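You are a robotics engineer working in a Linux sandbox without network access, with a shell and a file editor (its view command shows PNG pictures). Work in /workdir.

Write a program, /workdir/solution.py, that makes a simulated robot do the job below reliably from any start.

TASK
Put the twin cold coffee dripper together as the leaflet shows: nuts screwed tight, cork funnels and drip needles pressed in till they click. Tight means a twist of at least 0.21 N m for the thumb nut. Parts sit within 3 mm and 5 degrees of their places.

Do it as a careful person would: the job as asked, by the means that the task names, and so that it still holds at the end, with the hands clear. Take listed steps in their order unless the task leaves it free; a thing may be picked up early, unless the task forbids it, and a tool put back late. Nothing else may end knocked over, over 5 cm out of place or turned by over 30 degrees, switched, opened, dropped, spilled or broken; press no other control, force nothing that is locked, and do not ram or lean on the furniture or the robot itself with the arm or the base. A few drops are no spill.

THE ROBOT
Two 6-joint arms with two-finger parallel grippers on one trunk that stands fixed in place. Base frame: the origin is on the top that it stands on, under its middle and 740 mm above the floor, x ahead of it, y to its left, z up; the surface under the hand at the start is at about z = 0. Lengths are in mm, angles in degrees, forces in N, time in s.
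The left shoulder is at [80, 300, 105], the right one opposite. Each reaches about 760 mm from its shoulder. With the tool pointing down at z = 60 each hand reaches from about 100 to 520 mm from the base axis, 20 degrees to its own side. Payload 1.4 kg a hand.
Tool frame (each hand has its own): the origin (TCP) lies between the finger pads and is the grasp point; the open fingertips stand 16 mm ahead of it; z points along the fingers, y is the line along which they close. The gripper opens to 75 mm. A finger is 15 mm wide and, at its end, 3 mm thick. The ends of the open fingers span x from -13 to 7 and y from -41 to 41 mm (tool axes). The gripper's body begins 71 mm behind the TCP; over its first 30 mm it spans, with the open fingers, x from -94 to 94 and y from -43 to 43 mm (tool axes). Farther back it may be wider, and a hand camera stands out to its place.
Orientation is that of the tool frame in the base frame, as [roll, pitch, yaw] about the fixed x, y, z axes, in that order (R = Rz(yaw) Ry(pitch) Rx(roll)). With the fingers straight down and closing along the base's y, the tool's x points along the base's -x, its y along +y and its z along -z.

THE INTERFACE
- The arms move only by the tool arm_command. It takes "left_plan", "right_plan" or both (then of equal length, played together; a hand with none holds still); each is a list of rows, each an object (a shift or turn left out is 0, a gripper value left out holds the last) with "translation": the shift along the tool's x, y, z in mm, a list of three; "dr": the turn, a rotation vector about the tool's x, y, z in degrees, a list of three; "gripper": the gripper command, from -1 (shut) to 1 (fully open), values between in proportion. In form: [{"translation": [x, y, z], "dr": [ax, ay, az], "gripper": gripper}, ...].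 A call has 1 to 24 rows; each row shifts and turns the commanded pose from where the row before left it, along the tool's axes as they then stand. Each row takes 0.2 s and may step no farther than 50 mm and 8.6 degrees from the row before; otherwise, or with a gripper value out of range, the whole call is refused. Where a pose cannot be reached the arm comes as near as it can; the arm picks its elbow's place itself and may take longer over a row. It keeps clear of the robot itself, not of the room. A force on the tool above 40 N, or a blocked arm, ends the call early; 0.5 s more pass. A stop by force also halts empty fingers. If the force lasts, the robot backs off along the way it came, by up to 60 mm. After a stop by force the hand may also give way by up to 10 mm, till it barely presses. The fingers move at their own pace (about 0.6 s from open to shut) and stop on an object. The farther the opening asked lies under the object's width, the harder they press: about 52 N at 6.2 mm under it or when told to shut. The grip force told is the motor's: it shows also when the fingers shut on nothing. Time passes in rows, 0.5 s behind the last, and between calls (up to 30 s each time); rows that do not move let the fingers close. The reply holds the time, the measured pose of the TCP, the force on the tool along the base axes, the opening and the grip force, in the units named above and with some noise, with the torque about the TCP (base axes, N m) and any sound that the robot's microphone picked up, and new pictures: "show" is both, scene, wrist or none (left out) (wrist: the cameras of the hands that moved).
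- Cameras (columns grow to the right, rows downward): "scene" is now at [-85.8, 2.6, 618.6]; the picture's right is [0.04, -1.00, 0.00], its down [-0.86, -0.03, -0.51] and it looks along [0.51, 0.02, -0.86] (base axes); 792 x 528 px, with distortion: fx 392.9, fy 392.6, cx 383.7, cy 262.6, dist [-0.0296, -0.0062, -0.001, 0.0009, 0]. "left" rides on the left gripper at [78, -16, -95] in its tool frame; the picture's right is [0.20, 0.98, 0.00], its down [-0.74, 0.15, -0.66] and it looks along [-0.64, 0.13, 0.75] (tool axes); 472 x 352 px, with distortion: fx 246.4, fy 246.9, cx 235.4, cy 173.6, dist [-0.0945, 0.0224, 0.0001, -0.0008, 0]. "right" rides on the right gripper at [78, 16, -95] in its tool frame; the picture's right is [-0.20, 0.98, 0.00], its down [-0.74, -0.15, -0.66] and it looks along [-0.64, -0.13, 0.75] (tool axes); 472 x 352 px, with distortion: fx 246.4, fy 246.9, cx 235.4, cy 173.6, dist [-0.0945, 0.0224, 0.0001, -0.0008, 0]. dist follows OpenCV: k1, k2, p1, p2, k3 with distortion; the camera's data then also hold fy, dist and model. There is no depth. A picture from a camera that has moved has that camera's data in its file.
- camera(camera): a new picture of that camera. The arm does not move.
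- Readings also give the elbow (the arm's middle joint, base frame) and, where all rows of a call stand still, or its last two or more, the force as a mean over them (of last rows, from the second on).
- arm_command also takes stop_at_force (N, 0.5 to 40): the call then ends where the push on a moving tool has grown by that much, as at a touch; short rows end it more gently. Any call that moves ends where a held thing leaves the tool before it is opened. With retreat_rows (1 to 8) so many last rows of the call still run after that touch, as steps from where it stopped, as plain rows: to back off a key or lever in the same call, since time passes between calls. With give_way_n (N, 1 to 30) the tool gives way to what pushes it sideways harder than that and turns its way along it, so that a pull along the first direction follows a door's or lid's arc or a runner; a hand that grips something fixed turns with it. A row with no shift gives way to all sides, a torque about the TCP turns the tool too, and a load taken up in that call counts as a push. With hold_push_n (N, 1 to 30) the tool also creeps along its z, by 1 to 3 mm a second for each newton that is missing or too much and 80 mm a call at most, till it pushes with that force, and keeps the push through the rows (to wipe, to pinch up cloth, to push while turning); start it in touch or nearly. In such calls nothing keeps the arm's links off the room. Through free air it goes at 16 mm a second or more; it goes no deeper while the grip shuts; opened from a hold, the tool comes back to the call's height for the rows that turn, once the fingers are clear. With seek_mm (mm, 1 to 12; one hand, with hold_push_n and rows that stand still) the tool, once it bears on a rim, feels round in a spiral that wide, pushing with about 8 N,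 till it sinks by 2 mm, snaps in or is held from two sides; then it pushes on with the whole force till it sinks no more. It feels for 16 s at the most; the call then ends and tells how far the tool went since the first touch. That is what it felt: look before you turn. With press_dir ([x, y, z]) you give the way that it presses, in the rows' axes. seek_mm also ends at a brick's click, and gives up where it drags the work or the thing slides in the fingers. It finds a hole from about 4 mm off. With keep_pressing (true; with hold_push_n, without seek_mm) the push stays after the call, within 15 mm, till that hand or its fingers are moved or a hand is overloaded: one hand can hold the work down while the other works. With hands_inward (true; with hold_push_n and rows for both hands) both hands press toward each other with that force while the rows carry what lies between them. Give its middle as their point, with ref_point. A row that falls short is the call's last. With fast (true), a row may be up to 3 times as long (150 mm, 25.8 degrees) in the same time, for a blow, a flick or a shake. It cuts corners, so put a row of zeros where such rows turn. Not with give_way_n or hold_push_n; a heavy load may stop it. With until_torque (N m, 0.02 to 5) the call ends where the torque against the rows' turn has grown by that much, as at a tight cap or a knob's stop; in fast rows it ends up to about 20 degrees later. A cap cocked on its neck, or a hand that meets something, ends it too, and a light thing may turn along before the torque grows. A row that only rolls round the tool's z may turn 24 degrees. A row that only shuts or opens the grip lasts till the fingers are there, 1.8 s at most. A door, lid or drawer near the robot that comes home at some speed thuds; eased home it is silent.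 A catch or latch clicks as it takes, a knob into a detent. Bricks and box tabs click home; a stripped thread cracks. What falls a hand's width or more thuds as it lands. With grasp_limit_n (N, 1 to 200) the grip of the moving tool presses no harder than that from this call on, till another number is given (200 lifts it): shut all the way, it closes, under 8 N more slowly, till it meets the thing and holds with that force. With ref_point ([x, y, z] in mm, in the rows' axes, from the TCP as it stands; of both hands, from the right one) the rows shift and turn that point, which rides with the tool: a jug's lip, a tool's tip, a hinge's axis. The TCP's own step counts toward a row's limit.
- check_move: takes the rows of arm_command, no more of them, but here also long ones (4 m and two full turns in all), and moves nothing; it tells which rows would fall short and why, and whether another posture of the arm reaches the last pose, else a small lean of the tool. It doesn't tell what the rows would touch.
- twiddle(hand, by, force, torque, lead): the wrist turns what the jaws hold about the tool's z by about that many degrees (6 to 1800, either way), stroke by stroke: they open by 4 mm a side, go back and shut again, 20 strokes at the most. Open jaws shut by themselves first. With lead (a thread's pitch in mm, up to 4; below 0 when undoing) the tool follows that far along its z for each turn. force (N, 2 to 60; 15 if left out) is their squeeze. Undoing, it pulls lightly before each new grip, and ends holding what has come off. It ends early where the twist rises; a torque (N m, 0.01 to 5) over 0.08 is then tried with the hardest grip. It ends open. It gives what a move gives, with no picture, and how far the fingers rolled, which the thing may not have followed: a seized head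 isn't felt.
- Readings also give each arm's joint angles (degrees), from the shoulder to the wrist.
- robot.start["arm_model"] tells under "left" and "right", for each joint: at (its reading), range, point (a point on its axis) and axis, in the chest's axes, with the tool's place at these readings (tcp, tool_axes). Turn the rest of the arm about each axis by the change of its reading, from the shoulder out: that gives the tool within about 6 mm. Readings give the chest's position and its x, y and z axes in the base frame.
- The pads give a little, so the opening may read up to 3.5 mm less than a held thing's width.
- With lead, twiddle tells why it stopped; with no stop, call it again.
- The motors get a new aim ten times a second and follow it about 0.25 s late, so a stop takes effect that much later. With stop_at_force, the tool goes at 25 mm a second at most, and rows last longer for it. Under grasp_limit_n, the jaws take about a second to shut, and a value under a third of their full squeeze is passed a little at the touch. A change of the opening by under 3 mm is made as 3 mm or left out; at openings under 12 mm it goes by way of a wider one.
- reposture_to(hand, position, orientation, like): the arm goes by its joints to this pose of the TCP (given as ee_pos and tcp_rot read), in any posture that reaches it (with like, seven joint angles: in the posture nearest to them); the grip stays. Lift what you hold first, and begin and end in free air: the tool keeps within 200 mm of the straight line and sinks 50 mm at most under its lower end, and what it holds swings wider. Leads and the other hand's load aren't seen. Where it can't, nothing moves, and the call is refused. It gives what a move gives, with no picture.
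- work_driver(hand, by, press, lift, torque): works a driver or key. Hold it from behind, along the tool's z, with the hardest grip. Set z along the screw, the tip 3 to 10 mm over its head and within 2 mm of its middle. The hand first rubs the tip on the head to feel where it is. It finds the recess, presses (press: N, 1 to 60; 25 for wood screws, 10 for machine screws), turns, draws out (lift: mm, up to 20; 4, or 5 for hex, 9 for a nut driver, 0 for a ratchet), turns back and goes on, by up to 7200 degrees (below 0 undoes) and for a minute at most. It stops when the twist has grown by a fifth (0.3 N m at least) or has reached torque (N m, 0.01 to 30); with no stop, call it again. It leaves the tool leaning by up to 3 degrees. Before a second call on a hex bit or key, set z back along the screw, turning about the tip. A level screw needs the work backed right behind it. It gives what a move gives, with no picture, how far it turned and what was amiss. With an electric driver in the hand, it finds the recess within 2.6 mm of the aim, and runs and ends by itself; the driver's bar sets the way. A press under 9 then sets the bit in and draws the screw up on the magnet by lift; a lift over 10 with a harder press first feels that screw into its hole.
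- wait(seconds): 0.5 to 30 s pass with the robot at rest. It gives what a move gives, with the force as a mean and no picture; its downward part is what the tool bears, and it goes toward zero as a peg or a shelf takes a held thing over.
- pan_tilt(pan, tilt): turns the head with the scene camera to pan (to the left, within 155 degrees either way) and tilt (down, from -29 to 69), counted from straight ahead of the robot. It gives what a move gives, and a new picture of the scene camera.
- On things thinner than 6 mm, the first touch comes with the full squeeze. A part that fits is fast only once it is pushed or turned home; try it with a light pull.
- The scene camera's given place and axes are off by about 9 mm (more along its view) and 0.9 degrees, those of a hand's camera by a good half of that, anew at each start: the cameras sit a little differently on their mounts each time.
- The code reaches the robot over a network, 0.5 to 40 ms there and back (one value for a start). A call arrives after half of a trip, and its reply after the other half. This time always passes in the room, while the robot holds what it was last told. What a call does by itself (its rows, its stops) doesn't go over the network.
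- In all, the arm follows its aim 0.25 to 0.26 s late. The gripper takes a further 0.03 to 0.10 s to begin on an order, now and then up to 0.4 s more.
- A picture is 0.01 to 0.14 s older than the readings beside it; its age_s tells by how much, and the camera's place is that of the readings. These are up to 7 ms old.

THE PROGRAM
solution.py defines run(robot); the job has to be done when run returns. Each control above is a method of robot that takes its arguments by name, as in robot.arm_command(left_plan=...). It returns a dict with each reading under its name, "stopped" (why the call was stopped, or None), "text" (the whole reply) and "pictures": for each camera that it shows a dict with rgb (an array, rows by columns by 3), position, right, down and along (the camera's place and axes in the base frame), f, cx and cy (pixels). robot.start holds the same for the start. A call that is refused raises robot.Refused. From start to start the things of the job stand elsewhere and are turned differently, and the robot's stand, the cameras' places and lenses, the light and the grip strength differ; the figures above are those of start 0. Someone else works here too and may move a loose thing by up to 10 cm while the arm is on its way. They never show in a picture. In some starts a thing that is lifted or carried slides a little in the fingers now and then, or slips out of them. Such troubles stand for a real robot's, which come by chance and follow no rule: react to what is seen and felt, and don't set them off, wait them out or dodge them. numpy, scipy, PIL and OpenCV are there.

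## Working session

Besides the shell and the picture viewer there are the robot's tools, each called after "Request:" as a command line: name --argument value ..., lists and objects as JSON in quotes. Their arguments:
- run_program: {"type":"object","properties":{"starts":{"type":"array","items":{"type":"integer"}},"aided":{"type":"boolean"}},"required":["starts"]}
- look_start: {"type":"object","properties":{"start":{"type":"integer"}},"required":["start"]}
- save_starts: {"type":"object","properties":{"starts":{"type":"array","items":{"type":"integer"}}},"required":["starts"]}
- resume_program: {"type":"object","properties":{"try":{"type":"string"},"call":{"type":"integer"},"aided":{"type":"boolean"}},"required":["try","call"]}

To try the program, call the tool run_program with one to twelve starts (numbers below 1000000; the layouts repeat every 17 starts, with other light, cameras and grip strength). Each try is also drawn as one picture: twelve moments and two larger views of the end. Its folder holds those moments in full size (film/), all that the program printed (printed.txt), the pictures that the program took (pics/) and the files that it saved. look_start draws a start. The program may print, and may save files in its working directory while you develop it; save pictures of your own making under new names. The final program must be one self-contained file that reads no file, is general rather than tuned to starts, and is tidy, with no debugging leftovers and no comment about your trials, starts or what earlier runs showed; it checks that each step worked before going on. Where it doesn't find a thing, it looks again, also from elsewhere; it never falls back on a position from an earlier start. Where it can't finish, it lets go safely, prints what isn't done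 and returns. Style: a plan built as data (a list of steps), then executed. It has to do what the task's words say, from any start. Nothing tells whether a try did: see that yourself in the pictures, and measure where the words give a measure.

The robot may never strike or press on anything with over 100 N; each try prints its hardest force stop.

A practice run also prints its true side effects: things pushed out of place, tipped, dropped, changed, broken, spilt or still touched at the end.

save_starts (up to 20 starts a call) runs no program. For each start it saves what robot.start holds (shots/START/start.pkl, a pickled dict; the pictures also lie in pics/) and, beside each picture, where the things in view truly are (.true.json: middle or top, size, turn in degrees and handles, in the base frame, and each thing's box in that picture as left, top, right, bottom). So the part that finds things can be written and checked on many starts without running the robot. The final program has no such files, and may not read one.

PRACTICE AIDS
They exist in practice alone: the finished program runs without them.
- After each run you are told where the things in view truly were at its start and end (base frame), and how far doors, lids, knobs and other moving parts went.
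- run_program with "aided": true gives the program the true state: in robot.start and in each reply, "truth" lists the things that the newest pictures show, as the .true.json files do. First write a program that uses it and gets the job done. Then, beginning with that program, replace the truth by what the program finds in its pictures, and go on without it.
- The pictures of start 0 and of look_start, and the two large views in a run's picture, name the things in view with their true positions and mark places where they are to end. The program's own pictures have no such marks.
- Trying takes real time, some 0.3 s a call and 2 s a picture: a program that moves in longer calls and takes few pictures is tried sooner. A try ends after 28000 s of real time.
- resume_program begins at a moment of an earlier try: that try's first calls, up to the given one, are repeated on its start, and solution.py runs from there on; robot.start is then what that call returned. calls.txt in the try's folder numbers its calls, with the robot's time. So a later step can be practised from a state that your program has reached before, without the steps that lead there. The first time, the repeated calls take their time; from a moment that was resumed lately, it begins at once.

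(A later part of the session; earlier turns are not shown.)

```bash
cd /workdir; ls; wc -l src/* dev/harness.py
```

```text
dev
pics
runs
shots
solution.py
src
start0
   142 src/a_geometry.py
   172 src/b_shapes.py
   262 src/c_vision.py
   393 src/d_arm.py
   186 src/e_finding.py
   238 src/f_survey.py
   131 src/g_grasping.py
   101 src/h_plan.py
   139 src/i_workplace.py
   459 src/j_job.py
    13 src/z_main.py
    69 dev/harness.py
  2305 total
```

```bash
cd /workdir; cat src/a_*.py src/b_*.py
```

```text
from contextlib import suppress
from copy import copy
from dataclasses import dataclass, replace

import cv2
import numpy as np
from scipy import ndimage
from scipy.optimize import least_squares
from scipy.spatial.transform import Rotation

# ---------------------------------------------------------------------------
# Poses: 4 x 4 matrices, lengths in mm, angles in degrees
# ---------------------------------------------------------------------------
X, Y, Z = 0, 1, 2
UP = np.array([0.0, 0.0, 1.0])
norm = np.linalg.norm
inv = np.linalg.inv


def turn(axis, angle):
    """Rotation about a coordinate axis; an array of angles gives a stack of poses."""
    angle = np.radians(angle)
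    pose = np.zeros(np.shape(angle) + (4, 4))
    i, j = (axis + 1) % 3, (axis + 2) % 3
    pose[..., axis, axis] = pose[..., 3, 3] = 1
    pose[..., i, i] = pose[..., j, j] = np.cos(angle)
    pose[..., j, i] = np.sin(angle)
    pose[..., i, j] = -np.sin(angle)
    return pose


def shift(x=0.0, y=0.0, z=0.0):
    pose = np.eye(4)
    pose[:3, 3] = x, y, z
    return pose


def nudge(step, about=(0.0, 0.0, 0.0)):
    """Motion made of a shift (step[:3]) and a rotation vector (step[3:]) about a point."""
    pose = np.eye(4)
    pose[:3, :3] = cv2.Rodrigues(np.radians(np.asarray(step[3:], float)))[0]
    pose[:3, 3] = step[:3] + (about - pose[:3, :3] @ about)
    return pose


def rotation_vector(pose):
    return Rotation.from_matrix(pose[..., :3, :3]).as_rotvec(degrees=True)


def difference(goal, pose, about):
    """The step for nudge() that takes pose to goal."""
    motion = goal @ inv(pose)
    return np.r_[apply(motion, about) - about, rotation_vector(motion)]


def apply(pose, points):
    return np.asarray(points, float) @ pose[:3, :3].T + pose[:3, 3]


def blend(start, end, share):
    return nudge(share * difference(end, start, start[:3, 3]), start[:3, 3]) @ start


def standing(x, y, z=0.0, yaw=0.0):
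    return shift(x, y, z) @ turn(Z, yaw)


def yaw_of(pose):
    return float(np.degrees(np.arctan2(pose[1, 0], pose[0, 0])))


def heading_of(tool):
    return float(np.degrees(np.arctan2(-tool[0, 1], tool[1, 1])))


def tilt_of(pose):
    return float(np.degrees(np.arccos(np.clip(pose[2, 2], -1, 1))))


def wrap(angle, period=360.0):
    return (angle + period / 2) % period - period / 2


def tool_pose(point, heading, lean):
    """Fingers pointing down, leaning towards the heading, and closing level across it."""
    return shift(*point) @ turn(Z, heading) @ turn(Y, 180.0 - lean)


# ---------------------------------------------------------------------------
# Arm kinematics, in terms of what the motors read
# ---------------------------------------------------------------------------
SIDES = {"left": 1, "right": -1}
JOINT_RANGE = np.array([[-148, 148], [-88, 118], [22, 175], [-88, 88], [-88, 88], [-118, 118]], float)
JOINT_STIFFNESS = np.radians([80e3, 80e3, 80e3, 10e3, 10e3, 10e3])  # N mm per degree
JOINT_AXES = (Z, Y, Y, Y, X, Z)
LINKS = [shift(60, 0, 0), shift(20, 0, 105.1), shift(0, 0, 264), shift(-60, 0, 245), shift(0, 0, 74), shift()]
WRIST_TO_TCP = shift(44, 0, 166.3)
ARM_SPACING = 300.0


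def link_poses(joints, side):
    """Poses of the six links and of the tool; joints may be a stack."""
    pose, poses = shift(y=side * ARM_SPACING), []
    for k, (link, axis) in enumerate(zip(LINKS, JOINT_AXES)):
        pose = pose @ link @ turn(axis, joints[..., k])
        poses.append(pose)
    return poses + [pose @ WRIST_TO_TCP]


def inverse_kinematics(tool, side, slack=0.0):
    """Joint angles for a tool pose or a stack of them; NaN where the arm is too short by more than the slack."""
    wrist = (tool @ inv(WRIST_TO_TCP))[..., :3, 3] - [LINKS[0][0, 3], side * ARM_SPACING, 0]
    waist = np.degrees(np.arctan2(wrist[..., 1], wrist[..., 0]))
    rest = turn(Z, -waist) @ tool
    pitch = np.arctan2(rest[..., 0, 2], rest[..., 2, 2]) % (2 * np.pi)
    out = np.hypot(wrist[..., 0], wrist[..., 1]) - LINKS[1][0, 3] - LINKS[4][2, 3] * np.sin(pitch)
    high = wrist[..., 2] - LINKS[1][2, 3] - LINKS[4][2, 3] * np.cos(pitch)
    upper, fore = LINKS[2][2, 3], norm(LINKS[3][:3, 3])
    cosine = (out ** 2 + high ** 2 - upper ** 2 - fore ** 2) / (2 * upper * fore)
    bend = np.arccos(np.where(np.abs(cosine) <= 1 + slack, np.clip(cosine, -1, 1), np.nan))
    shoulder = np.arctan2(out, high) - np.arctan2(fore * np.sin(bend), upper + fore * np.cos(bend))
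    elbow = bend - np.arctan2(LINKS[3][0, 3], LINKS[3][2, 3])
    swing = -np.arcsin(np.clip(rest[..., 1, 2], -1, 1))
    roll = np.arctan2(rest[..., 1, 0], rest[..., 1, 1])
    return np.degrees(np.stack([np.radians(waist), shoulder, elbow, pitch - shoulder - elbow, swing, roll], -1))


def joint_margin(joints):
    """Degrees left to the nearest joint limit; below zero where there is no solution or the wrist is over the arm's foot."""
    margin = np.minimum(joints - JOINT_RANGE[:, 0], JOINT_RANGE[:, 1] - joints).min(-1)
    upper, fore, hand = np.moveaxis(np.radians(np.cumsum(joints[..., 1:4], -1)), -1, 0)
    wrist_out = 20 + 264 * np.sin(upper) + 245 * np.sin(fore) - 60 * np.cos(fore) + 74 * np.sin(hand)
    return np.nan_to_num(np.minimum(margin, (wrist_out - 45) / 3), nan=-99.0)


def weight_torques(joints):
    """Rough torques (N m) that the arm's own weight puts on its joints."""
    upper, fore, hand = np.moveaxis(np.radians(np.cumsum(joints[..., 1:4], -1)), -1, 0)
    swing = np.radians(joints[..., 4])
    wrist = (0.95 + 0.49 * np.cos(swing)) * np.sin(hand)
    elbow = wrist + 4.66 * np.sin(fore) - 1.39 * np.cos(fore)
    return np.stack([0 * wrist, elbow + 8.16 * np.sin(upper), elbow, wrist, 0.49 * np.sin(swing) * np.cos(hand), 0 * wrist], -1)


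# ---------------------------------------------------------------------------
# The shapes of the kit, each in its own frame with z = 0 at its foot
# ---------------------------------------------------------------------------
@dataclass(frozen=True)
class Round:
    """An upright cylinder or tube; a ring where bottom and top are equal."""
    radius: float
    bottom: float
    top: float
    bore: float = 0.0
    y: float = 0.0

    def lines(self, eye, spacing):
        thin = self.bore and self.radius - self.bore < spacing  # the rim shows as one edge
        lines = []
        for radius, z in {(self.radius, self.bottom), (0 if thin else self.radius, self.top), (self.bore, self.top)}:
            if radius:
                a = np.linspace(0, 2 * np.pi, max(10, int(2 * np.pi * radius / spacing)), endpoint=False)
                lines.append(np.c_[radius * np.cos(a), self.y + radius * np.sin(a), 0 * a + z, -np.sin(a), np.cos(a), 0 * a])
        towards = np.arctan2(eye[1] - self.y, eye[0])
        half = np.arccos(min(1.0, self.radius / max(1e-6, np.hypot(eye[0], eye[1] - self.y))))
        for a in (towards - half, towards + half):
            x, y = self.radius * np.cos(a), self.y + self.radius * np.sin(a)
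            lines.append(segment((x, y, self.bottom), (x, y, self.top), spacing))
        return lines

    def crossing(self, start, way, inset):
        """Where along start + t * way a ray is within the outline seen from above."""
        flat = start[:, :2] - [0, self.y]
        a, b = (way[:, :2] ** 2).sum(1), (flat * way[:, :2]).sum(1)
        root = np.sqrt(np.maximum(b * b - a * ((flat ** 2).sum(1) - (self.radius - inset) ** 2), 0))
        return (-b - root) / a, (-b + root) / a

    def side_distance(self, points):
        radial = np.hypot(points[..., 0], points[..., 1] - self.y)
        return np.maximum(radial - self.radius, self.bore - radial) if self.bore else radial - self.radius


@dataclass(frozen=True)
class Block:
    """A box given by its half lengths; a rectangle where bottom and top are equal."""
    half_x: float
    half_y: float
    bottom: float
    top: float
    y: float = 0.0

    def lines(self, eye, spacing):
        corners = [(i * self.half_x, self.y + j * self.half_y) for i, j in ((1, 1), (-1, 1), (-1, -1), (1, -1))]
        lines = []
        for a, b in zip(corners, corners[1:] + corners[:1]):
            lines += [segment((*a, z), (*b, z), spacing) for z in {self.bottom, self.top}]
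            lines.append(segment((*a, self.bottom), (*a, self.top), spacing))
        return lines

    def crossing(self, start, way, inset):
        flat, half = start[:, :2] - [0, self.y], np.array([self.half_x, self.half_y]) - inset
        a, b = (-half - flat) / way[:, :2], (half - flat) / way[:, :2]
        return np.minimum(a, b).max(1), np.maximum(a, b).min(1)

    def side_distance(self, points):
        return corner_distance(np.abs(points[..., 0]) - self.half_x, np.abs(points[..., 1] - self.y) - self.half_y)


def segment(start, end, spacing):
    """Points along a straight edge, each followed by the edge's direction."""
    start, way = np.asarray(start, float), np.subtract(end, start)
    count = int(norm(way) / spacing)
    points = start + way * ((np.arange(count) + 0.5) / max(count, 1))[:, None]
    return np.c_[points, np.tile(way / max(norm(way), 1e-9), (count, 1))]


def corner_distance(a, b):
    return np.hypot(np.maximum(a, 0), np.maximum(b, 0)) + np.minimum(np.maximum(a, b), 0)


def both(shape):
    return [shape, replace(shape, y=-shape.y)]


class Shape:
    """Solids, and marks that only show as edges; surface points outline it for keeping clear."""

    def __init__(self, solids, marks=(), clear=False):
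        self.solids, self.marks, self.clear = solids, marks, clear
        self.height = max(solid.top for solid in solids)
        eyes = [np.array([x, y, 0.0]) for x, y in ((1e4, 0), (0, 1e4))]
        points = np.vstack([line[:, :3] for solid in solids for eye in eyes for line in solid.lines(eye, 12)])
        self.surface = points[np.unique(np.round(points / 8), axis=0, return_index=True)[1]]
        self.round = all(isinstance(solid, Round) for solid in solids)
        self.extent = norm(points, axis=1).max() + 12


STATION, POST = 50.0, 115.0  # distances of a flask and of a leg from the middle of the base
SHAPES = {
    "base": Shape([Block(55, 145, 0, 24)], both(Round(28.5, 24, 24, y=STATION)) + both(Block(28.5, 8.5, 24, 24, y=POST))),
    "leg rack": Shape([Block(37, 75, 0, 18)]),
    "needle rack": Shape([Block(15, 45, 0, 24)]),
    "shelf rest": Shape([Block(34, 112, 0, 12)]),
    "flask": Shape([Round(27, 0, 72)], clear=True),
    "cork": Shape([Round(28, 7.6, 16), Round(23, 0, 7.6)]),
    "leg": Shape([Block(27.6, 7.8, 0, 117.5), Round(2.8, 118, 144)]),
    "shelf": Shape([Block(29, 132, 0, 10)], both(Round(20, 10, 10, y=STATION)) + both(Round(4, 10, 10, y=POST))),
    "nut": Shape([Round(13.3, 0, 16)], [Round(3.1, 16, 16)]),
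    "cup": Shape([Round(27, 18, 68, 23.6), Round(16.2, 0, 18)]),
    "filter": Shape([Round(23, 1, 2.6), Round(2.3, 3, 46), Round(6, 46.5, 60)]),
    "tank": Shape([Round(28, 7, 95), Round(22.5, 0, 7)], clear=True),
    "needle": Shape([Round(6, 68, 88), Round(3, 0, 68), Round(8, 16, 19)]),
    "lid": Shape([Round(28, 7.5, 16, 8), Round(23.6, 0, 7.5, 8)]),
}


@dataclass(eq=False)
class Thing:
    kind: str
    pose: np.ndarray
    shape: Shape = None

    def __post_init__(self):
        self.shape = self.shape or SHAPES[self.kind]

    @property
    def foot(self):
        return self.pose[:3, 3]

    @property
    def middle(self):
        return apply(self.pose, UP * self.shape.height / 2)

    @property
    def upright(self):
        return tilt_of(self.pose) < 30

    @property
    def directed(self):
        """Whether it shows how the thing is turned on the table."""
        return not (self.shape.round and self.upright)

    def edges(self, eye, spacing):
        """Points on the edges that show from the eye, and the directions of the edges there."""
        local_eye = apply(inv(self.pose), eye)
        lines = np.vstack([line for piece in [*self.shape.solids, *self.shape.marks] for line in piece.lines(local_eye, spacing)])
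        points, directions = apply(self.pose, lines[:, :3]), lines[:, 3:] @ self.pose[:3, :3].T
        shown = ~self.hides(points, eye)
        return points[shown], directions[shown]

    def near_sight(self, points, eye):
        """A quick test of whether the thing could stand between the eye and any of the points."""
        way = points - eye
        share = np.clip(way @ (self.foot - eye) / (way * way).sum(1), 0, 1)
        return norm(eye + way * share[:, None] - self.foot, axis=1).min() < self.shape.extent

    def hides(self, points, eye, inset=0.3):
        start = apply(inv(self.pose), points)
        way = apply(inv(self.pose), eye) - start
        way[np.abs(way) < 1e-9] = 1e-9
        hidden = np.zeros(len(points), bool)
        for solid in self.shape.solids:
            a, b = (solid.bottom + inset - start[:, 2]) / way[:, 2], (solid.top - inset - start[:, 2]) / way[:, 2]
            enter, leave = solid.crossing(start, way, inset)
            hidden |= np.maximum(np.maximum(np.minimum(a, b), enter), 0) < np.minimum(np.minimum(np.maximum(a, b), leave), 1)
        return hidden

    def near(self, points, reach):
        return np.abs(points - self.foot).max(-1) < self.shape.extent + reach

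    def distance(self, points):
        local = apply(inv(self.pose), points)
        height = local[..., 2]
        return np.min([corner_distance(s.side_distance(local), np.maximum(s.bottom - height, height - s.top)) for s in self.shape.solids], 0)
```

```bash
cd /workdir; cat src/c_*.py src/e_*.py
```

```text
# ---------------------------------------------------------------------------
# Pictures, and fitting the edges of known shapes to them
# ---------------------------------------------------------------------------
class View:
    """One picture with the pose of the camera that took it, and what carried that camera."""

    def __init__(self, picture, carrier=None):
        self.rgb, self.carrier = picture["rgb"], carrier
        self.pose = shift(*picture["position"])
        self.pose[:3, :3] = Rotation.from_matrix(np.c_[picture["right"], picture["down"], picture["along"]]).as_matrix()
        self.reading = self.pose  # what the carrier needs to tell where its camera was
        self.focal = np.array([picture["f"], picture.get("fy", picture["f"])])
        self.centre = np.array([picture["cx"], picture["cy"]])
        self.distortion = np.asarray(picture.get("dist", np.zeros(5)), float)
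        self.masked = np.zeros(self.rgb.shape[:2], np.uint8)
        self.screen = np.zeros(4)  # a plane in the camera's frame, in front of which nothing is masked
        image = cv2.GaussianBlur(self.rgb.astype(np.float32), (0, 0), 0.6)
        self.take_edges(image, 10 / np.sqrt(cv2.GaussianBlur(image, (0, 0), 1.5) + 8))

    def take_edges(self, image, gain):
        """The gain evens out the picture's grain between light and shade."""
        self.gradient, self.gain = [cv2.Sobel(image, -1, dx, 1 - dx) / 8 for dx in (1, 0)], gain
        gx, gy = (gradient * gain for gradient in self.gradient)
        tensor = np.dstack([(gx * gx - gy * gy).mean(2), (2 * gx * gy).mean(2)])
        self.grain = tensor / (norm(tensor, axis=2, keepdims=True) + 4)  # edge directions, by twice their angle

    def suited_to(self, kind):
        """This view, or for the glass flask one whose edges are mostly those of its green tint."""
        if kind != "flask":
            return self
        levels, view = 20 * np.sqrt(self.rgb.astype(np.float32) + 8), copy(self)
        green = cv2.GaussianBlur(levels @ np.float32([-0.5, 1, -0.5]), (0, 0), 1.0)
        green = cv2.GaussianBlur(np.clip(green - np.median(green), -4, 7), (0, 0), 1.2)
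        image = np.dstack([8 * green, cv2.GaussianBlur(levels.mean(2), (0, 0), 0.6) / 2])
        view.take_edges(image, np.ones_like(image))
        return view

    @property
    def eye(self):
        return self.pose[:3, 3]

    def to_pixels(self, local):
        flat = local[..., :2] / np.maximum(local[..., 2:], 1e-3)
        x, y = flat[..., 0], flat[..., 1]
        r2 = np.minimum(x * x + y * y, 3)
        k1, k2, p1, p2 = self.distortion[:4]
        gain = 1 + r2 * (k1 + r2 * k2)
        bent = [x * gain + 2 * p1 * x * y + p2 * (r2 + 2 * x * x), y * gain + p1 * (r2 + 2 * y * y) + 2 * p2 * x * y]
        return np.stack(bent, -1) * self.focal + self.centre

    def project(self, points):
        return self.to_pixels(apply(inv(self.pose), points))

    def on_level(self, pixels, z):
        """Where the rays through the pixels meet a level plane; NaN where they do not."""
        matrix = np.array([[self.focal[0], 0, self.centre[0]], [0, self.focal[1], self.centre[1]], [0, 0, 1]])
        flat = cv2.undistortPoints(np.asarray(pixels, float).reshape(-1, 1, 2), matrix, self.distortion)[:, 0]
        rays = np.c_[flat, np.ones(len(flat))] @ self.pose[:3, :3].T
        return self.eye + rays * ((z - self.eye[2]) / np.where(rays[:, 2] < -0.1, rays[:, 2], np.nan))[:, None]

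    def pixel_grid(self, step):
        rows, columns = self.masked.shape
        return np.stack(np.meshgrid(np.arange(4, columns - 4, step), np.arange(4, rows - 4, step)), -1).reshape(-1, 2)

    def colours(self, things):
        """Lightness, red over green and green over blue as logarithms, counted from the table's own colour."""
        red, green, blue = cv2.split(np.log(cv2.GaussianBlur(self.rgb.astype(np.float32), (0, 0), 0.8) + 6))
        colours = np.dstack([(red + green + blue) / 3, red - green, green - blue])
        spots = self.on_level(self.pixel_grid(12), 0)
        spots = spots[on_table(spots)]
        spots = spots[self.unhidden(spots, things)]
        seen = sample(colours, self.project(spots)) if len(spots) > 20 else colours[::12, ::12].reshape(-1, 3)
        greyest = seen[np.argsort(norm(seen[:, 1:], axis=1))[:int(0.7 * len(seen))]]
        return colours - np.median(seen[norm(seen[:, 1:] - np.median(greyest[:, 1:], 0), axis=1) < 0.08], 0)

    def spots(self, points):
        """The pixels of points, and which of them fall within the picture and not on a masked part of it."""
        local = apply(inv(self.pose), points)
        pixels = self.to_pixels(local)
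        inside = (local[..., 2] > 20) & ((pixels > 3) & (pixels < np.array(self.rgb.shape[1::-1]) - 4)).all(-1)
        index = np.where(inside[..., None], pixels + 0.5, 0).astype(int)
        return pixels, inside & ((self.masked[index[..., 1], index[..., 0]] == 0) | (local @ self.screen[:3] + self.screen[3] > 0))

    def shows(self, points):
        return self.spots(points)[1]

    def unhidden(self, points, things):
        keep = self.shows(points)
        for thing in things:
            if keep.any() and thing.near_sight(points[keep], self.eye):
                keep[keep] = ~thing.hides(points[keep], self.eye)
        return keep

    def mask_balls(self, balls):
        local = apply(inv(self.pose), balls[:, :3])
        around = np.array([[np.cos(a), np.sin(a), 0] for a in np.arange(0, 2 * np.pi, 0.5)])
        for centre, radius in zip(local, balls[:, 3]):
            if centre[2] > radius + 20:
                facing = Rotation.align_vectors(centre[None], UP[None])[0].apply(around)
                self.mask_hull(apply(self.pose, centre + radius * facing), 1)

    def mask_hull(self, points, margin):
        hull = cv2.convexHull(np.clip(self.project(points), -2e4, 2e4).round().astype(np.int32))
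        cv2.fillConvexPoly(self.masked, hull, 1)
        cv2.polylines(self.masked, [hull], True, 1, 2 * margin + 1)

    def normals(self, points, directions):
        along = self.project(points + 0.2 * directions) - self.project(points)
        return along[..., ::-1] * [1, -1] / np.maximum(norm(along, axis=-1, keepdims=True), 1e-9)

    def contrast(self, pixels, normals, steps):
        """Strength of the edge across the normals at some steps along them, less what runs the other way."""
        pixels, normals = pixels[:, None], normals[:, None]
        gx, gy = (sample(image, pixels + normals * steps[:, None]) * sample(self.gain, pixels) for image in self.gradient)
        nx, ny = normals[..., :1], normals[..., 1:]
        across, along = (np.sqrt((g * g).mean(-1)) for g in (gx * nx + gy * ny, gx * ny - gy * nx))
        return across - 0.5 * along

    def visible_edges(self, thing, others, pixel_spacing=3.0):
        spacing = np.clip(pixel_spacing * norm(thing.foot - self.eye) / self.focal[0], 1.0, 12.0)
        points, directions = thing.edges(self.eye, spacing)
        keep = self.unhidden(points, [other for other in others if other is not thing])
        return points[keep], directions[keep]

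    def nearest_edges(self, points, normals, reach):
        """Offsets in pixels from the points to the nearest strong edges, and their strengths."""
        steps = np.arange(-reach - 0.5, reach + 0.6, 0.5)
        profile = self.contrast(self.project(points), normals, steps)
        peaks = (profile[:, 1:-1] >= profile[:, :-2]) & (profile[:, 1:-1] > profile[:, 2:])
        merit = peaks * np.minimum(profile[:, 1:-1], 12) * np.exp(-((steps[1:-1] / reach) ** 2))
        best, rows = merit.argmax(1) + 1, np.arange(len(points))
        before, top, after = (profile[rows, best + k] for k in (-1, 0, 1))
        offsets = steps[best] + 0.25 * (before - after) / np.minimum(before - 2 * top + after, -1e-6)
        return np.clip(offsets, -reach, reach), np.where(merit.max(1) > 0, top, 0)

    def evidence(self, points, directions, reach):
        """Normal equations for a small motion of the points in the camera's frame."""
        if not len(points):
            return np.zeros((6, 6)), np.zeros(6)
        normals = self.normals(points, directions)
        offsets, strengths = self.nearest_edges(points, normals, reach)
        local = apply(inv(self.pose), points)
        pixels = self.to_pixels(local)
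        slope = np.stack([((self.to_pixels(local + 0.01 * axis) - pixels) * normals).sum(1) / 0.01 for axis in np.eye(3)], 1)
        jacobian = np.c_[slope, np.radians(np.cross(local, slope))]
        weights = np.clip(strengths - FAINT_EDGE, 0, 3) / 3 / (1 + (offsets / max(0.4, reach / 3)) ** 2)
        return jacobian.T @ (jacobian * weights[:, None]), jacobian.T @ (weights * offsets)

    def agreement(self, thing, others, reach=1.0):
        """Share of the thing's visible edges that the picture bears out, and how many there are."""
        points, directions = self.visible_edges(thing, others)
        if not len(points):
            return 0.0, 0
        offsets, strengths = self.nearest_edges(points, self.normals(points, directions), reach + 1)
        return float(np.mean((np.abs(offsets) < reach) & (strengths > 2 * FAINT_EDGE))), len(points)

    def alignment(self, points, normals, grain=None):
        """From -1 to 1, how well the picture's edges run across the normals at each of a stack of point sets."""
        pixels, shown = self.spots(points)
        return shown * (sample(self.grain if grain is None else grain, pixels) * doubled(normals)).sum(-1)

    def bears_out(self, thing, others):
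        """From 0 to 1, how well a thing's edges match those of the picture in place and direction."""
        points, directions = self.visible_edges(thing, others)
        if not len(points):
            return 0.0
        return max(0.0, self.alignment(points, self.normals(points, directions)).mean()) * np.sqrt(self.agreement(thing, others)[0])

    def support(self, thing, others):
        """How many more points of a thing's edges the picture speaks for than against, allowing them a pixel's play."""
        points, directions = self.visible_edges(thing, others)
        normals, pixels = self.normals(points, directions), self.project(points)
        best = np.max([(sample(self.grain, pixels + step * normals) * doubled(normals)).sum(-1) for step in (-1.2, 0, 1.2)], 0)
        return (np.clip(1.3 * best, -0.3, 1) - 0.4).sum()

    def rate(self, points, directions, frame, steps, blur):
        """How well edge points lie on the blurred edges of the picture after each of some steps for nudge() in a frame."""
        grain = cv2.GaussianBlur(self.grain * ((self.masked == 0) | (blur < 1.2))[..., None], (0, 0), blur)
        normals, local, rates = self.normals(points, directions), apply(inv(frame), points), []
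        for some in np.array_split(steps, len(steps) // 200 + 1):
            turns = frame[:3, :3] @ Rotation.from_rotvec(some[:, 3:], degrees=True).as_matrix()
            moved = local @ turns.transpose(0, 2, 1) + apply(frame, some[:, :3])[:, None]
            rates.append(self.alignment(moved, normals, grain).sum(1))
        return np.concatenate(rates)


FAINT_EDGE = 0.7


def doubled(normals):
    return np.c_[normals[:, 0] ** 2 - normals[:, 1] ** 2, 2 * normals[:, 0] * normals[:, 1]]


def on_table(points):
    """Which points are over the part of the table that the arms can reach."""
    with np.errstate(invalid="ignore"):
        return (points[..., 0] > 0) & (points[..., 0] < 740) & (np.abs(points[..., 1]) < 820)


def sample(image, pixels):
    flat = np.ascontiguousarray(pixels, np.float32).reshape(-1, 2)
    padded = np.resize(flat, (len(flat) // 1024 + 1, 1024, 2))
    values = cv2.remap(image, padded, None, cv2.INTER_LINEAR, borderMode=cv2.BORDER_REPLICATE)
    return values.reshape(padded.shape[0] * 1024, -1)[:len(flat)].reshape(pixels.shape[:-1] + image.shape[2:])


def adjust(pairs, others, assign, spread, reaches, start=None):
    """Fit parameters so that things lie on their edges in the pictures.

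    pairs lists (view, thing); assign(values) sets the poses of both from the parameters,
    whose prior is zero with the given spread. Returns their values.
    """
    spread = np.asarray(spread, float)
    values = np.zeros(len(spread)) if start is None else np.array(start, float)

    def relative(trial):
        assign(trial)
        return inv([view.pose for view, thing in pairs]) @ [thing.pose for view, thing in pairs]

    for reach in reaches:
        back = inv(relative(values))
        motions = np.array([relative(values + 1e-3 * unit) @ back for unit in np.eye(len(values))])
        spin = np.degrees(motions[..., [2, 0, 1], [1, 2, 0]] - motions[..., [1, 2, 0], [2, 0, 1]]) / 2
        slopes = np.concatenate([motions[..., :3, 3], spin], -1) / 1e-3
        assign(values)
        matrix, vector = np.diag(spread ** -2), -values * spread ** -2
        for k, (view, thing) in enumerate(pairs):
            information, pull = view.evidence(*view.visible_edges(thing, others), reach)
            matrix += slopes[:, k] @ information @ slopes[:, k].T
            vector += slopes[:, k] @ pull
        values = values + np.linalg.solve(matrix, vector)
    assign(values)
    return values


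def best_step(views, things, others, frame, spread):
    """Search, from blurred to sharp, for the nudge() in a frame that puts the things' edges on those of the pictures."""
    edges = [np.vstack([np.hstack(view.visible_edges(thing, others, 5)) for thing in things]) for view in views]
    edges = [lines[::len(lines) // 350 + 1] for lines in edges]
    random, count = np.random.default_rng(0), min(2500, 12 ** np.count_nonzero(spread))
    steps = random.normal(size=(count, 6)) * spread
    for blur in (5, 4, 3, 2, 1.5, 1):
        rates = sum(view.rate(lines[:, :3], lines[:, 3:], frame, steps, blur) for view, lines in zip(views, edges))
        best = steps[np.argsort(-rates)[:10 + count // 100]]
        scatter = random.normal(size=(count // 4 + 30, len(best))) @ (best - best.mean(0)) * 0.6 / np.sqrt(len(best))
        jitter = random.normal(size=scatter.shape) * spread * 0.02 * blur
        steps = np.vstack([best, best[random.integers(len(best), size=len(scatter))] + scatter + jitter])
    return best[0] * (rates.max() > 0)


def align(views, things, others, frame, spread, reaches=(3, 2, 1.5, 1.5), search=False):
    """Move things together onto their edges. The spread is that of shifts and turns in a frame; the step made there is returned."""
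    poses, spread = [thing.pose for thing in things], np.asarray(spread, float)

    def assign(step):
        for thing, pose in zip(things, poses):
            thing.pose = frame @ nudge(step) @ inv(frame) @ pose

    start = best_step(views, things, others, frame, spread) if search else None
    return adjust([(view, thing) for view in views for thing in things], others, assign, np.maximum(spread, 1e-3), reaches, start)


# ---------------------------------------------------------------------------
# Finding things in a picture by their colour and their edges
# ---------------------------------------------------------------------------
def ring(radius, *heights):
    return np.array([(radius * np.cos(a), radius * np.sin(a), z) for z in heights for a in np.arange(0, 2 * np.pi, 0.9)])


def strips(x, y, z):
    return np.array([(a, b, z) for a in (-x, x) for b in np.linspace(-y, y, 4)], float)


@dataclass(frozen=True)
class Look:
    """Points on a thing, and the colour that they show in the terms of View.colours()."""
    probes: np.ndarray
    colour: tuple
    spread: tuple
    brass: bool = False


BRASS_GLINT = (0.45, 0.08, 0.45), (0.25, 0.12, 0.25)
LOOKS = {
    "base": Look(strips(42, 132, 24), (-0.41, -0.01, -0.01), (0.15, 0.03, 0.03)),
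    "shelf": Look(strips(24, 122, 10), (-0.38, 0.24, 0.17), (0.25, 0.07, 0.08)),
    "leg rack": Look(strips(28, 25, 18), (-0.20, 0.27, 0.44), (0.30, 0.06, 0.12)),
    "needle rack": Look(strips(9, 38, 24), (-0.17, 0.27, 0.43), (0.30, 0.06, 0.12)),
    "leg": Look(ring(4, 35, 95), (-1.05, 0.32, 0.30), (0.45, 0.09, 0.10)),
    "needle": Look(ring(2, 78), (-0.90, 1.17, 0.14), (0.50, 0.35, 0.20)),
    "tank": Look(ring(18, 25, 75), (-0.75, -0.33, -0.29), (0.35, 0.12, 0.12)),
    "cork": Look(ring(19, 15), (0.07, 0.235, 0.435), (0.25, 0.05, 0.07)),
    "filter": Look(ring(16, 3), (-0.30, 0.23, 0.82), (0.35, 0.07, 0.25), brass=True),
    "nut": Look(ring(8, 15), (-0.20, 0.22, 0.87), (0.55, 0.08, 0.22), brass=True),
    "lid": Look(ring(19, 15), (-0.88, 0.02, 0.0), (0.35, 0.05, 0.05)),
    "cup": Look(ring(17, 30, 55), (-0.30, 0.008, 0.01), (0.70, 0.025, 0.035)),
    "flask": Look(ring(16, 12, 50), (-0.17, -0.038, 0.03), (0.25, 0.02, 0.025)),
}


def likeness(colours, kind):
    look = LOOKS[kind]
    shades = [(look.colour, look.spread)] + [BRASS_GLINT] * look.brass
    return np.exp(-0.5 * np.min([(((colours - np.float32(mean)) / np.float32(spread)) ** 2).sum(-1) for mean, spread in shades], 0))


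def candidates(view, tint, kind, stance, places, tiles):
    """The best place in each tile of the picture for a thing in one stance, as (score, pose)."""
    probes = apply(stance, LOOKS[kind].probes)
    keep = np.flatnonzero(sum(sample(tint, view.project(places + probe)) for probe in probes[::3]) > 0.25 * len(probes[::3]))
    colour = sample(tint, view.project(places[keep, None] + probes)).mean(1)
    keep, colour = keep[colour > 0.3], colour[colour > 0.3]
    found = []
    for tile in np.unique(tiles[keep]):
        here = tiles[keep] == tile
        spots = places[keep[here]]
        middle = spots.mean(0)
        thing = Thing(kind, shift(*middle) @ stance)
        spacing = max(thing.shape.extent / 14, 4 * norm(middle - view.eye) / view.focal[0])
        points, directions = thing.edges(view.eye, spacing)
        scores = view.alignment(points + (spots - middle)[:, None], view.normals(points, directions)).mean(1) * np.sqrt(colour[here])
        found.append((scores.max(), shift(*spots[scores.argmax()]) @ stance))
    return found


def credit_for(view, tint, thing, others):
    """From 0 to 1, how well a picture bears a thing out; None if too little of it shows."""
    probes = apply(thing.pose, LOOKS[thing.kind].probes)
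    shown = view.unhidden(probes, others)
    if shown.mean() < 0.4 or len(view.visible_edges(thing, others)[0]) < 12:
        return None
    colour = sample(tint, view.project(probes[shown])).mean()
    return view.bears_out(thing, others) * max(colour, 0.12) ** 0.25  # in the hand's shadow the colour tells little


def opaque(things, but=None):
    return [thing for thing in things if thing is not but and not thing.shape.clear]


def refit(view, tint, thing, others, spread=4.0):
    """Move a thing onto its edges, keeping its level, and tell its credit."""
    others, level = opaque(others, thing), thing.foot[2]
    if credit_for(view, tint, thing, others) is None:
        return None
    align([view], [thing], others, shift(*thing.middle), [spread, spread, min(spread * thing.shape.extent / 60, 5), 0, 0, 3 * thing.directed],
          (4, 3, 2, 1.5), search=spread > 4)
    credit, sight = credit_for(view, tint, thing, others), thing.middle - view.eye
    thing.pose = shift(*(level - thing.foot[2]) * np.r_[sight[:2] / min(sight[2], -0.5 * norm(sight)), 1]) @ thing.pose
    return credit


def find(view, colours, kind, stances, wanted, others, most=6):
    """Things of a kind that the picture shows with their middles where wanted() holds, best first, as (credit, thing)."""
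    view, tint = view.suited_to(kind), likeness(colours, kind)
    pixels = view.pixel_grid(2)
    pixels = pixels[sample(cv2.dilate(tint, np.ones((15, 15))), pixels) > 0.2]
    found, levels = [], {}
    for stance in stances if len(pixels) else ():
        middle = apply(stance, LOOKS[kind].probes.mean(0)).round()
        if middle[2] not in levels:
            middles = view.on_level(pixels, middle[2])
            keep = on_table(middles)
            keep[keep] = wanted(middles[keep]) & view.shows(middles[keep])
            levels[middle[2]] = middles[keep], (pixels[keep] // 48) @ [1, 100]
        middles, tiles = levels[middle[2]]
        found += candidates(view, tint, kind, stance, middles - middle, tiles)
    things = []
    for score, pose in sorted(found, key=lambda item: -item[0]):
        if len(things) < most and all(norm(pose[:3, 3] - thing.foot) > 15 for thing in things):
            things.append(Thing(kind, pose))
    return sorted([(refit(view, tint, thing, others) or 0.0, thing) for thing in things], key=lambda item: -item[0])


def pinpoint(views, thing, others):
    """The pose of a thing in terms of the arm that took some pictures of it, whose idea of the table's level may be off."""
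    seen = copy(thing)
    align([view.suited_to(thing.kind) for view in views], [seen], [other for other in others if other is not thing],
          shift(*thing.middle), [3, 3, 1.2, 0, 0, 2 * thing.directed], (4, 3, 2, 1.5))
    DEV("pinpoint", seen.foot - thing.foot)
    return seen.pose


# ---------------------------------------------------------------------------
# Things that have fallen, or have slid between the fingers
# ---------------------------------------------------------------------------
FALLEN_TILTS = {"flask": (90,), "leg": (90,), "nut": (90,), "cup": (74, 90), "filter": (107,), "tank": (90,), "needle": (91.5,)}


def resting(kind, tilt, yaw, level=0.0):
    """The pose of a thing that rests on a level, with its middle over the origin."""
    thing = Thing(kind, turn(Z, yaw) @ turn(X, tilt))
    return shift(*-thing.middle[:2], level - apply(thing.pose, thing.shape.surface)[:, 2].min() * (tilt > 0)) @ thing.pose


def all_stances(kind, level):
    """The ways in which a thing may have come to rest."""
    shape = SHAPES[kind]
    step = 5 if shape.extent > 100 else 10
    return ([resting(kind, 0, yaw, level) for yaw in range(0, 1 if shape.round else 180, step)]
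            + [resting(kind, tilt, yaw, level) for tilt in FALLEN_TILTS.get(kind, ()) for yaw in range(0, 360, step)])


def closed_end(view, thing):
    """Above zero where a glass vessel is more tinted at its foot, as it is by its bottom, than at its mouth."""
    discs = [apply(thing.pose, np.vstack([ring(radius, z) for radius in (5, 10, 15, 19)])) for z in (1, thing.shape.height - 1)]
    if not all(view.shows(disc).mean() > 0.5 for disc in discs):
        return 0.0
    colours, tint = view.colours([])[..., 1:], np.array(LOOKS[thing.kind].colour[1:])
    foot, mouth = (np.median(sample(colours, view.project(disc[view.shows(disc)])) @ tint) / (tint @ tint) for disc in discs)
    return foot - mouth


def fit_freely(views, thing, others):
    """A copy of a thing in the pose, however tilted, that fits some pictures best; a lying one may also be the other way round."""
    views, frame, trials = [view.suited_to(thing.kind) for view in views], shift(*thing.middle), []
    for yaw in (0,) if thing.upright else (0, 180):
        for spread in ([3, 3, 2, 2, 2, 4], [6, 6, 8, 8, 8, 6]):
            trial = Thing(thing.kind, frame @ turn(Z, yaw) @ inv(frame) @ thing.pose)
            align(views, [trial], others, frame, np.minimum(spread, 700 / thing.shape.extent), (4, 3, 2, 1.5), search=True)
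            trials.append(trial)
    return max(trials, key=lambda trial: sum(view.support(trial, others) + 40 * trial.shape.clear * closed_end(view, trial) for view in views))


def find_slide(view, thing, pads, others):
    """A copy of a held thing where it would be had it slid down or swung between the pads, and what speaks for that."""
    view, axis, across = view.suited_to(thing.kind), thing.pose[:3, 2], pads[:3, 1]
    frame = shift(*pads[:3, 3])
    frame[:3, :3] = Rotation.from_matrix(np.c_[np.cross(across, axis), across, axis]).as_matrix()
    reach = min(34, thing.shape.height + 6 - (pads[:3, 3] - thing.foot) @ axis)
    steps = np.array([(aside, 0, -down, 0, swing, 0) for aside in (-2, 0, 2) for down in np.arange(-4, max(reach, 4)) for swing in range(-14, 15, 2)])
    rates = view.rate(*thing.edges(view.eye, np.clip(thing.shape.extent / 50, 1.2, 3)), frame, steps, 1.0)

    def slight(step):
        return (np.abs(step[..., 2]) < 2.8) & (np.abs(step[..., 4]) < 3.5)

    def fitted(choice):
        start = steps[np.where(choice, rates, -np.inf).argmax()]
        choice &= norm((steps - start) / [5, 1, 3, 1, 5, 1], axis=1) > 1
        trial = Thing(thing.kind, frame @ nudge(start) @ inv(frame) @ thing.pose)
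        step = start + align([view], [trial], others, frame, [0.6, 0.5, 0.6, 0.5, 1, 0.5], (2, 1.5))
        return view.support(trial, others), step, trial

    steady, others_left = fitted(slight(steps)), ~slight(steps)
    support, step, slid = max((fitted(others_left) for _ in range(3)), key=lambda fit: fit[0])
    DEV("inhand", steady[1], steady[0], step, support)
    return slid, 0.0 if slight(step) else support - steady[0]
```

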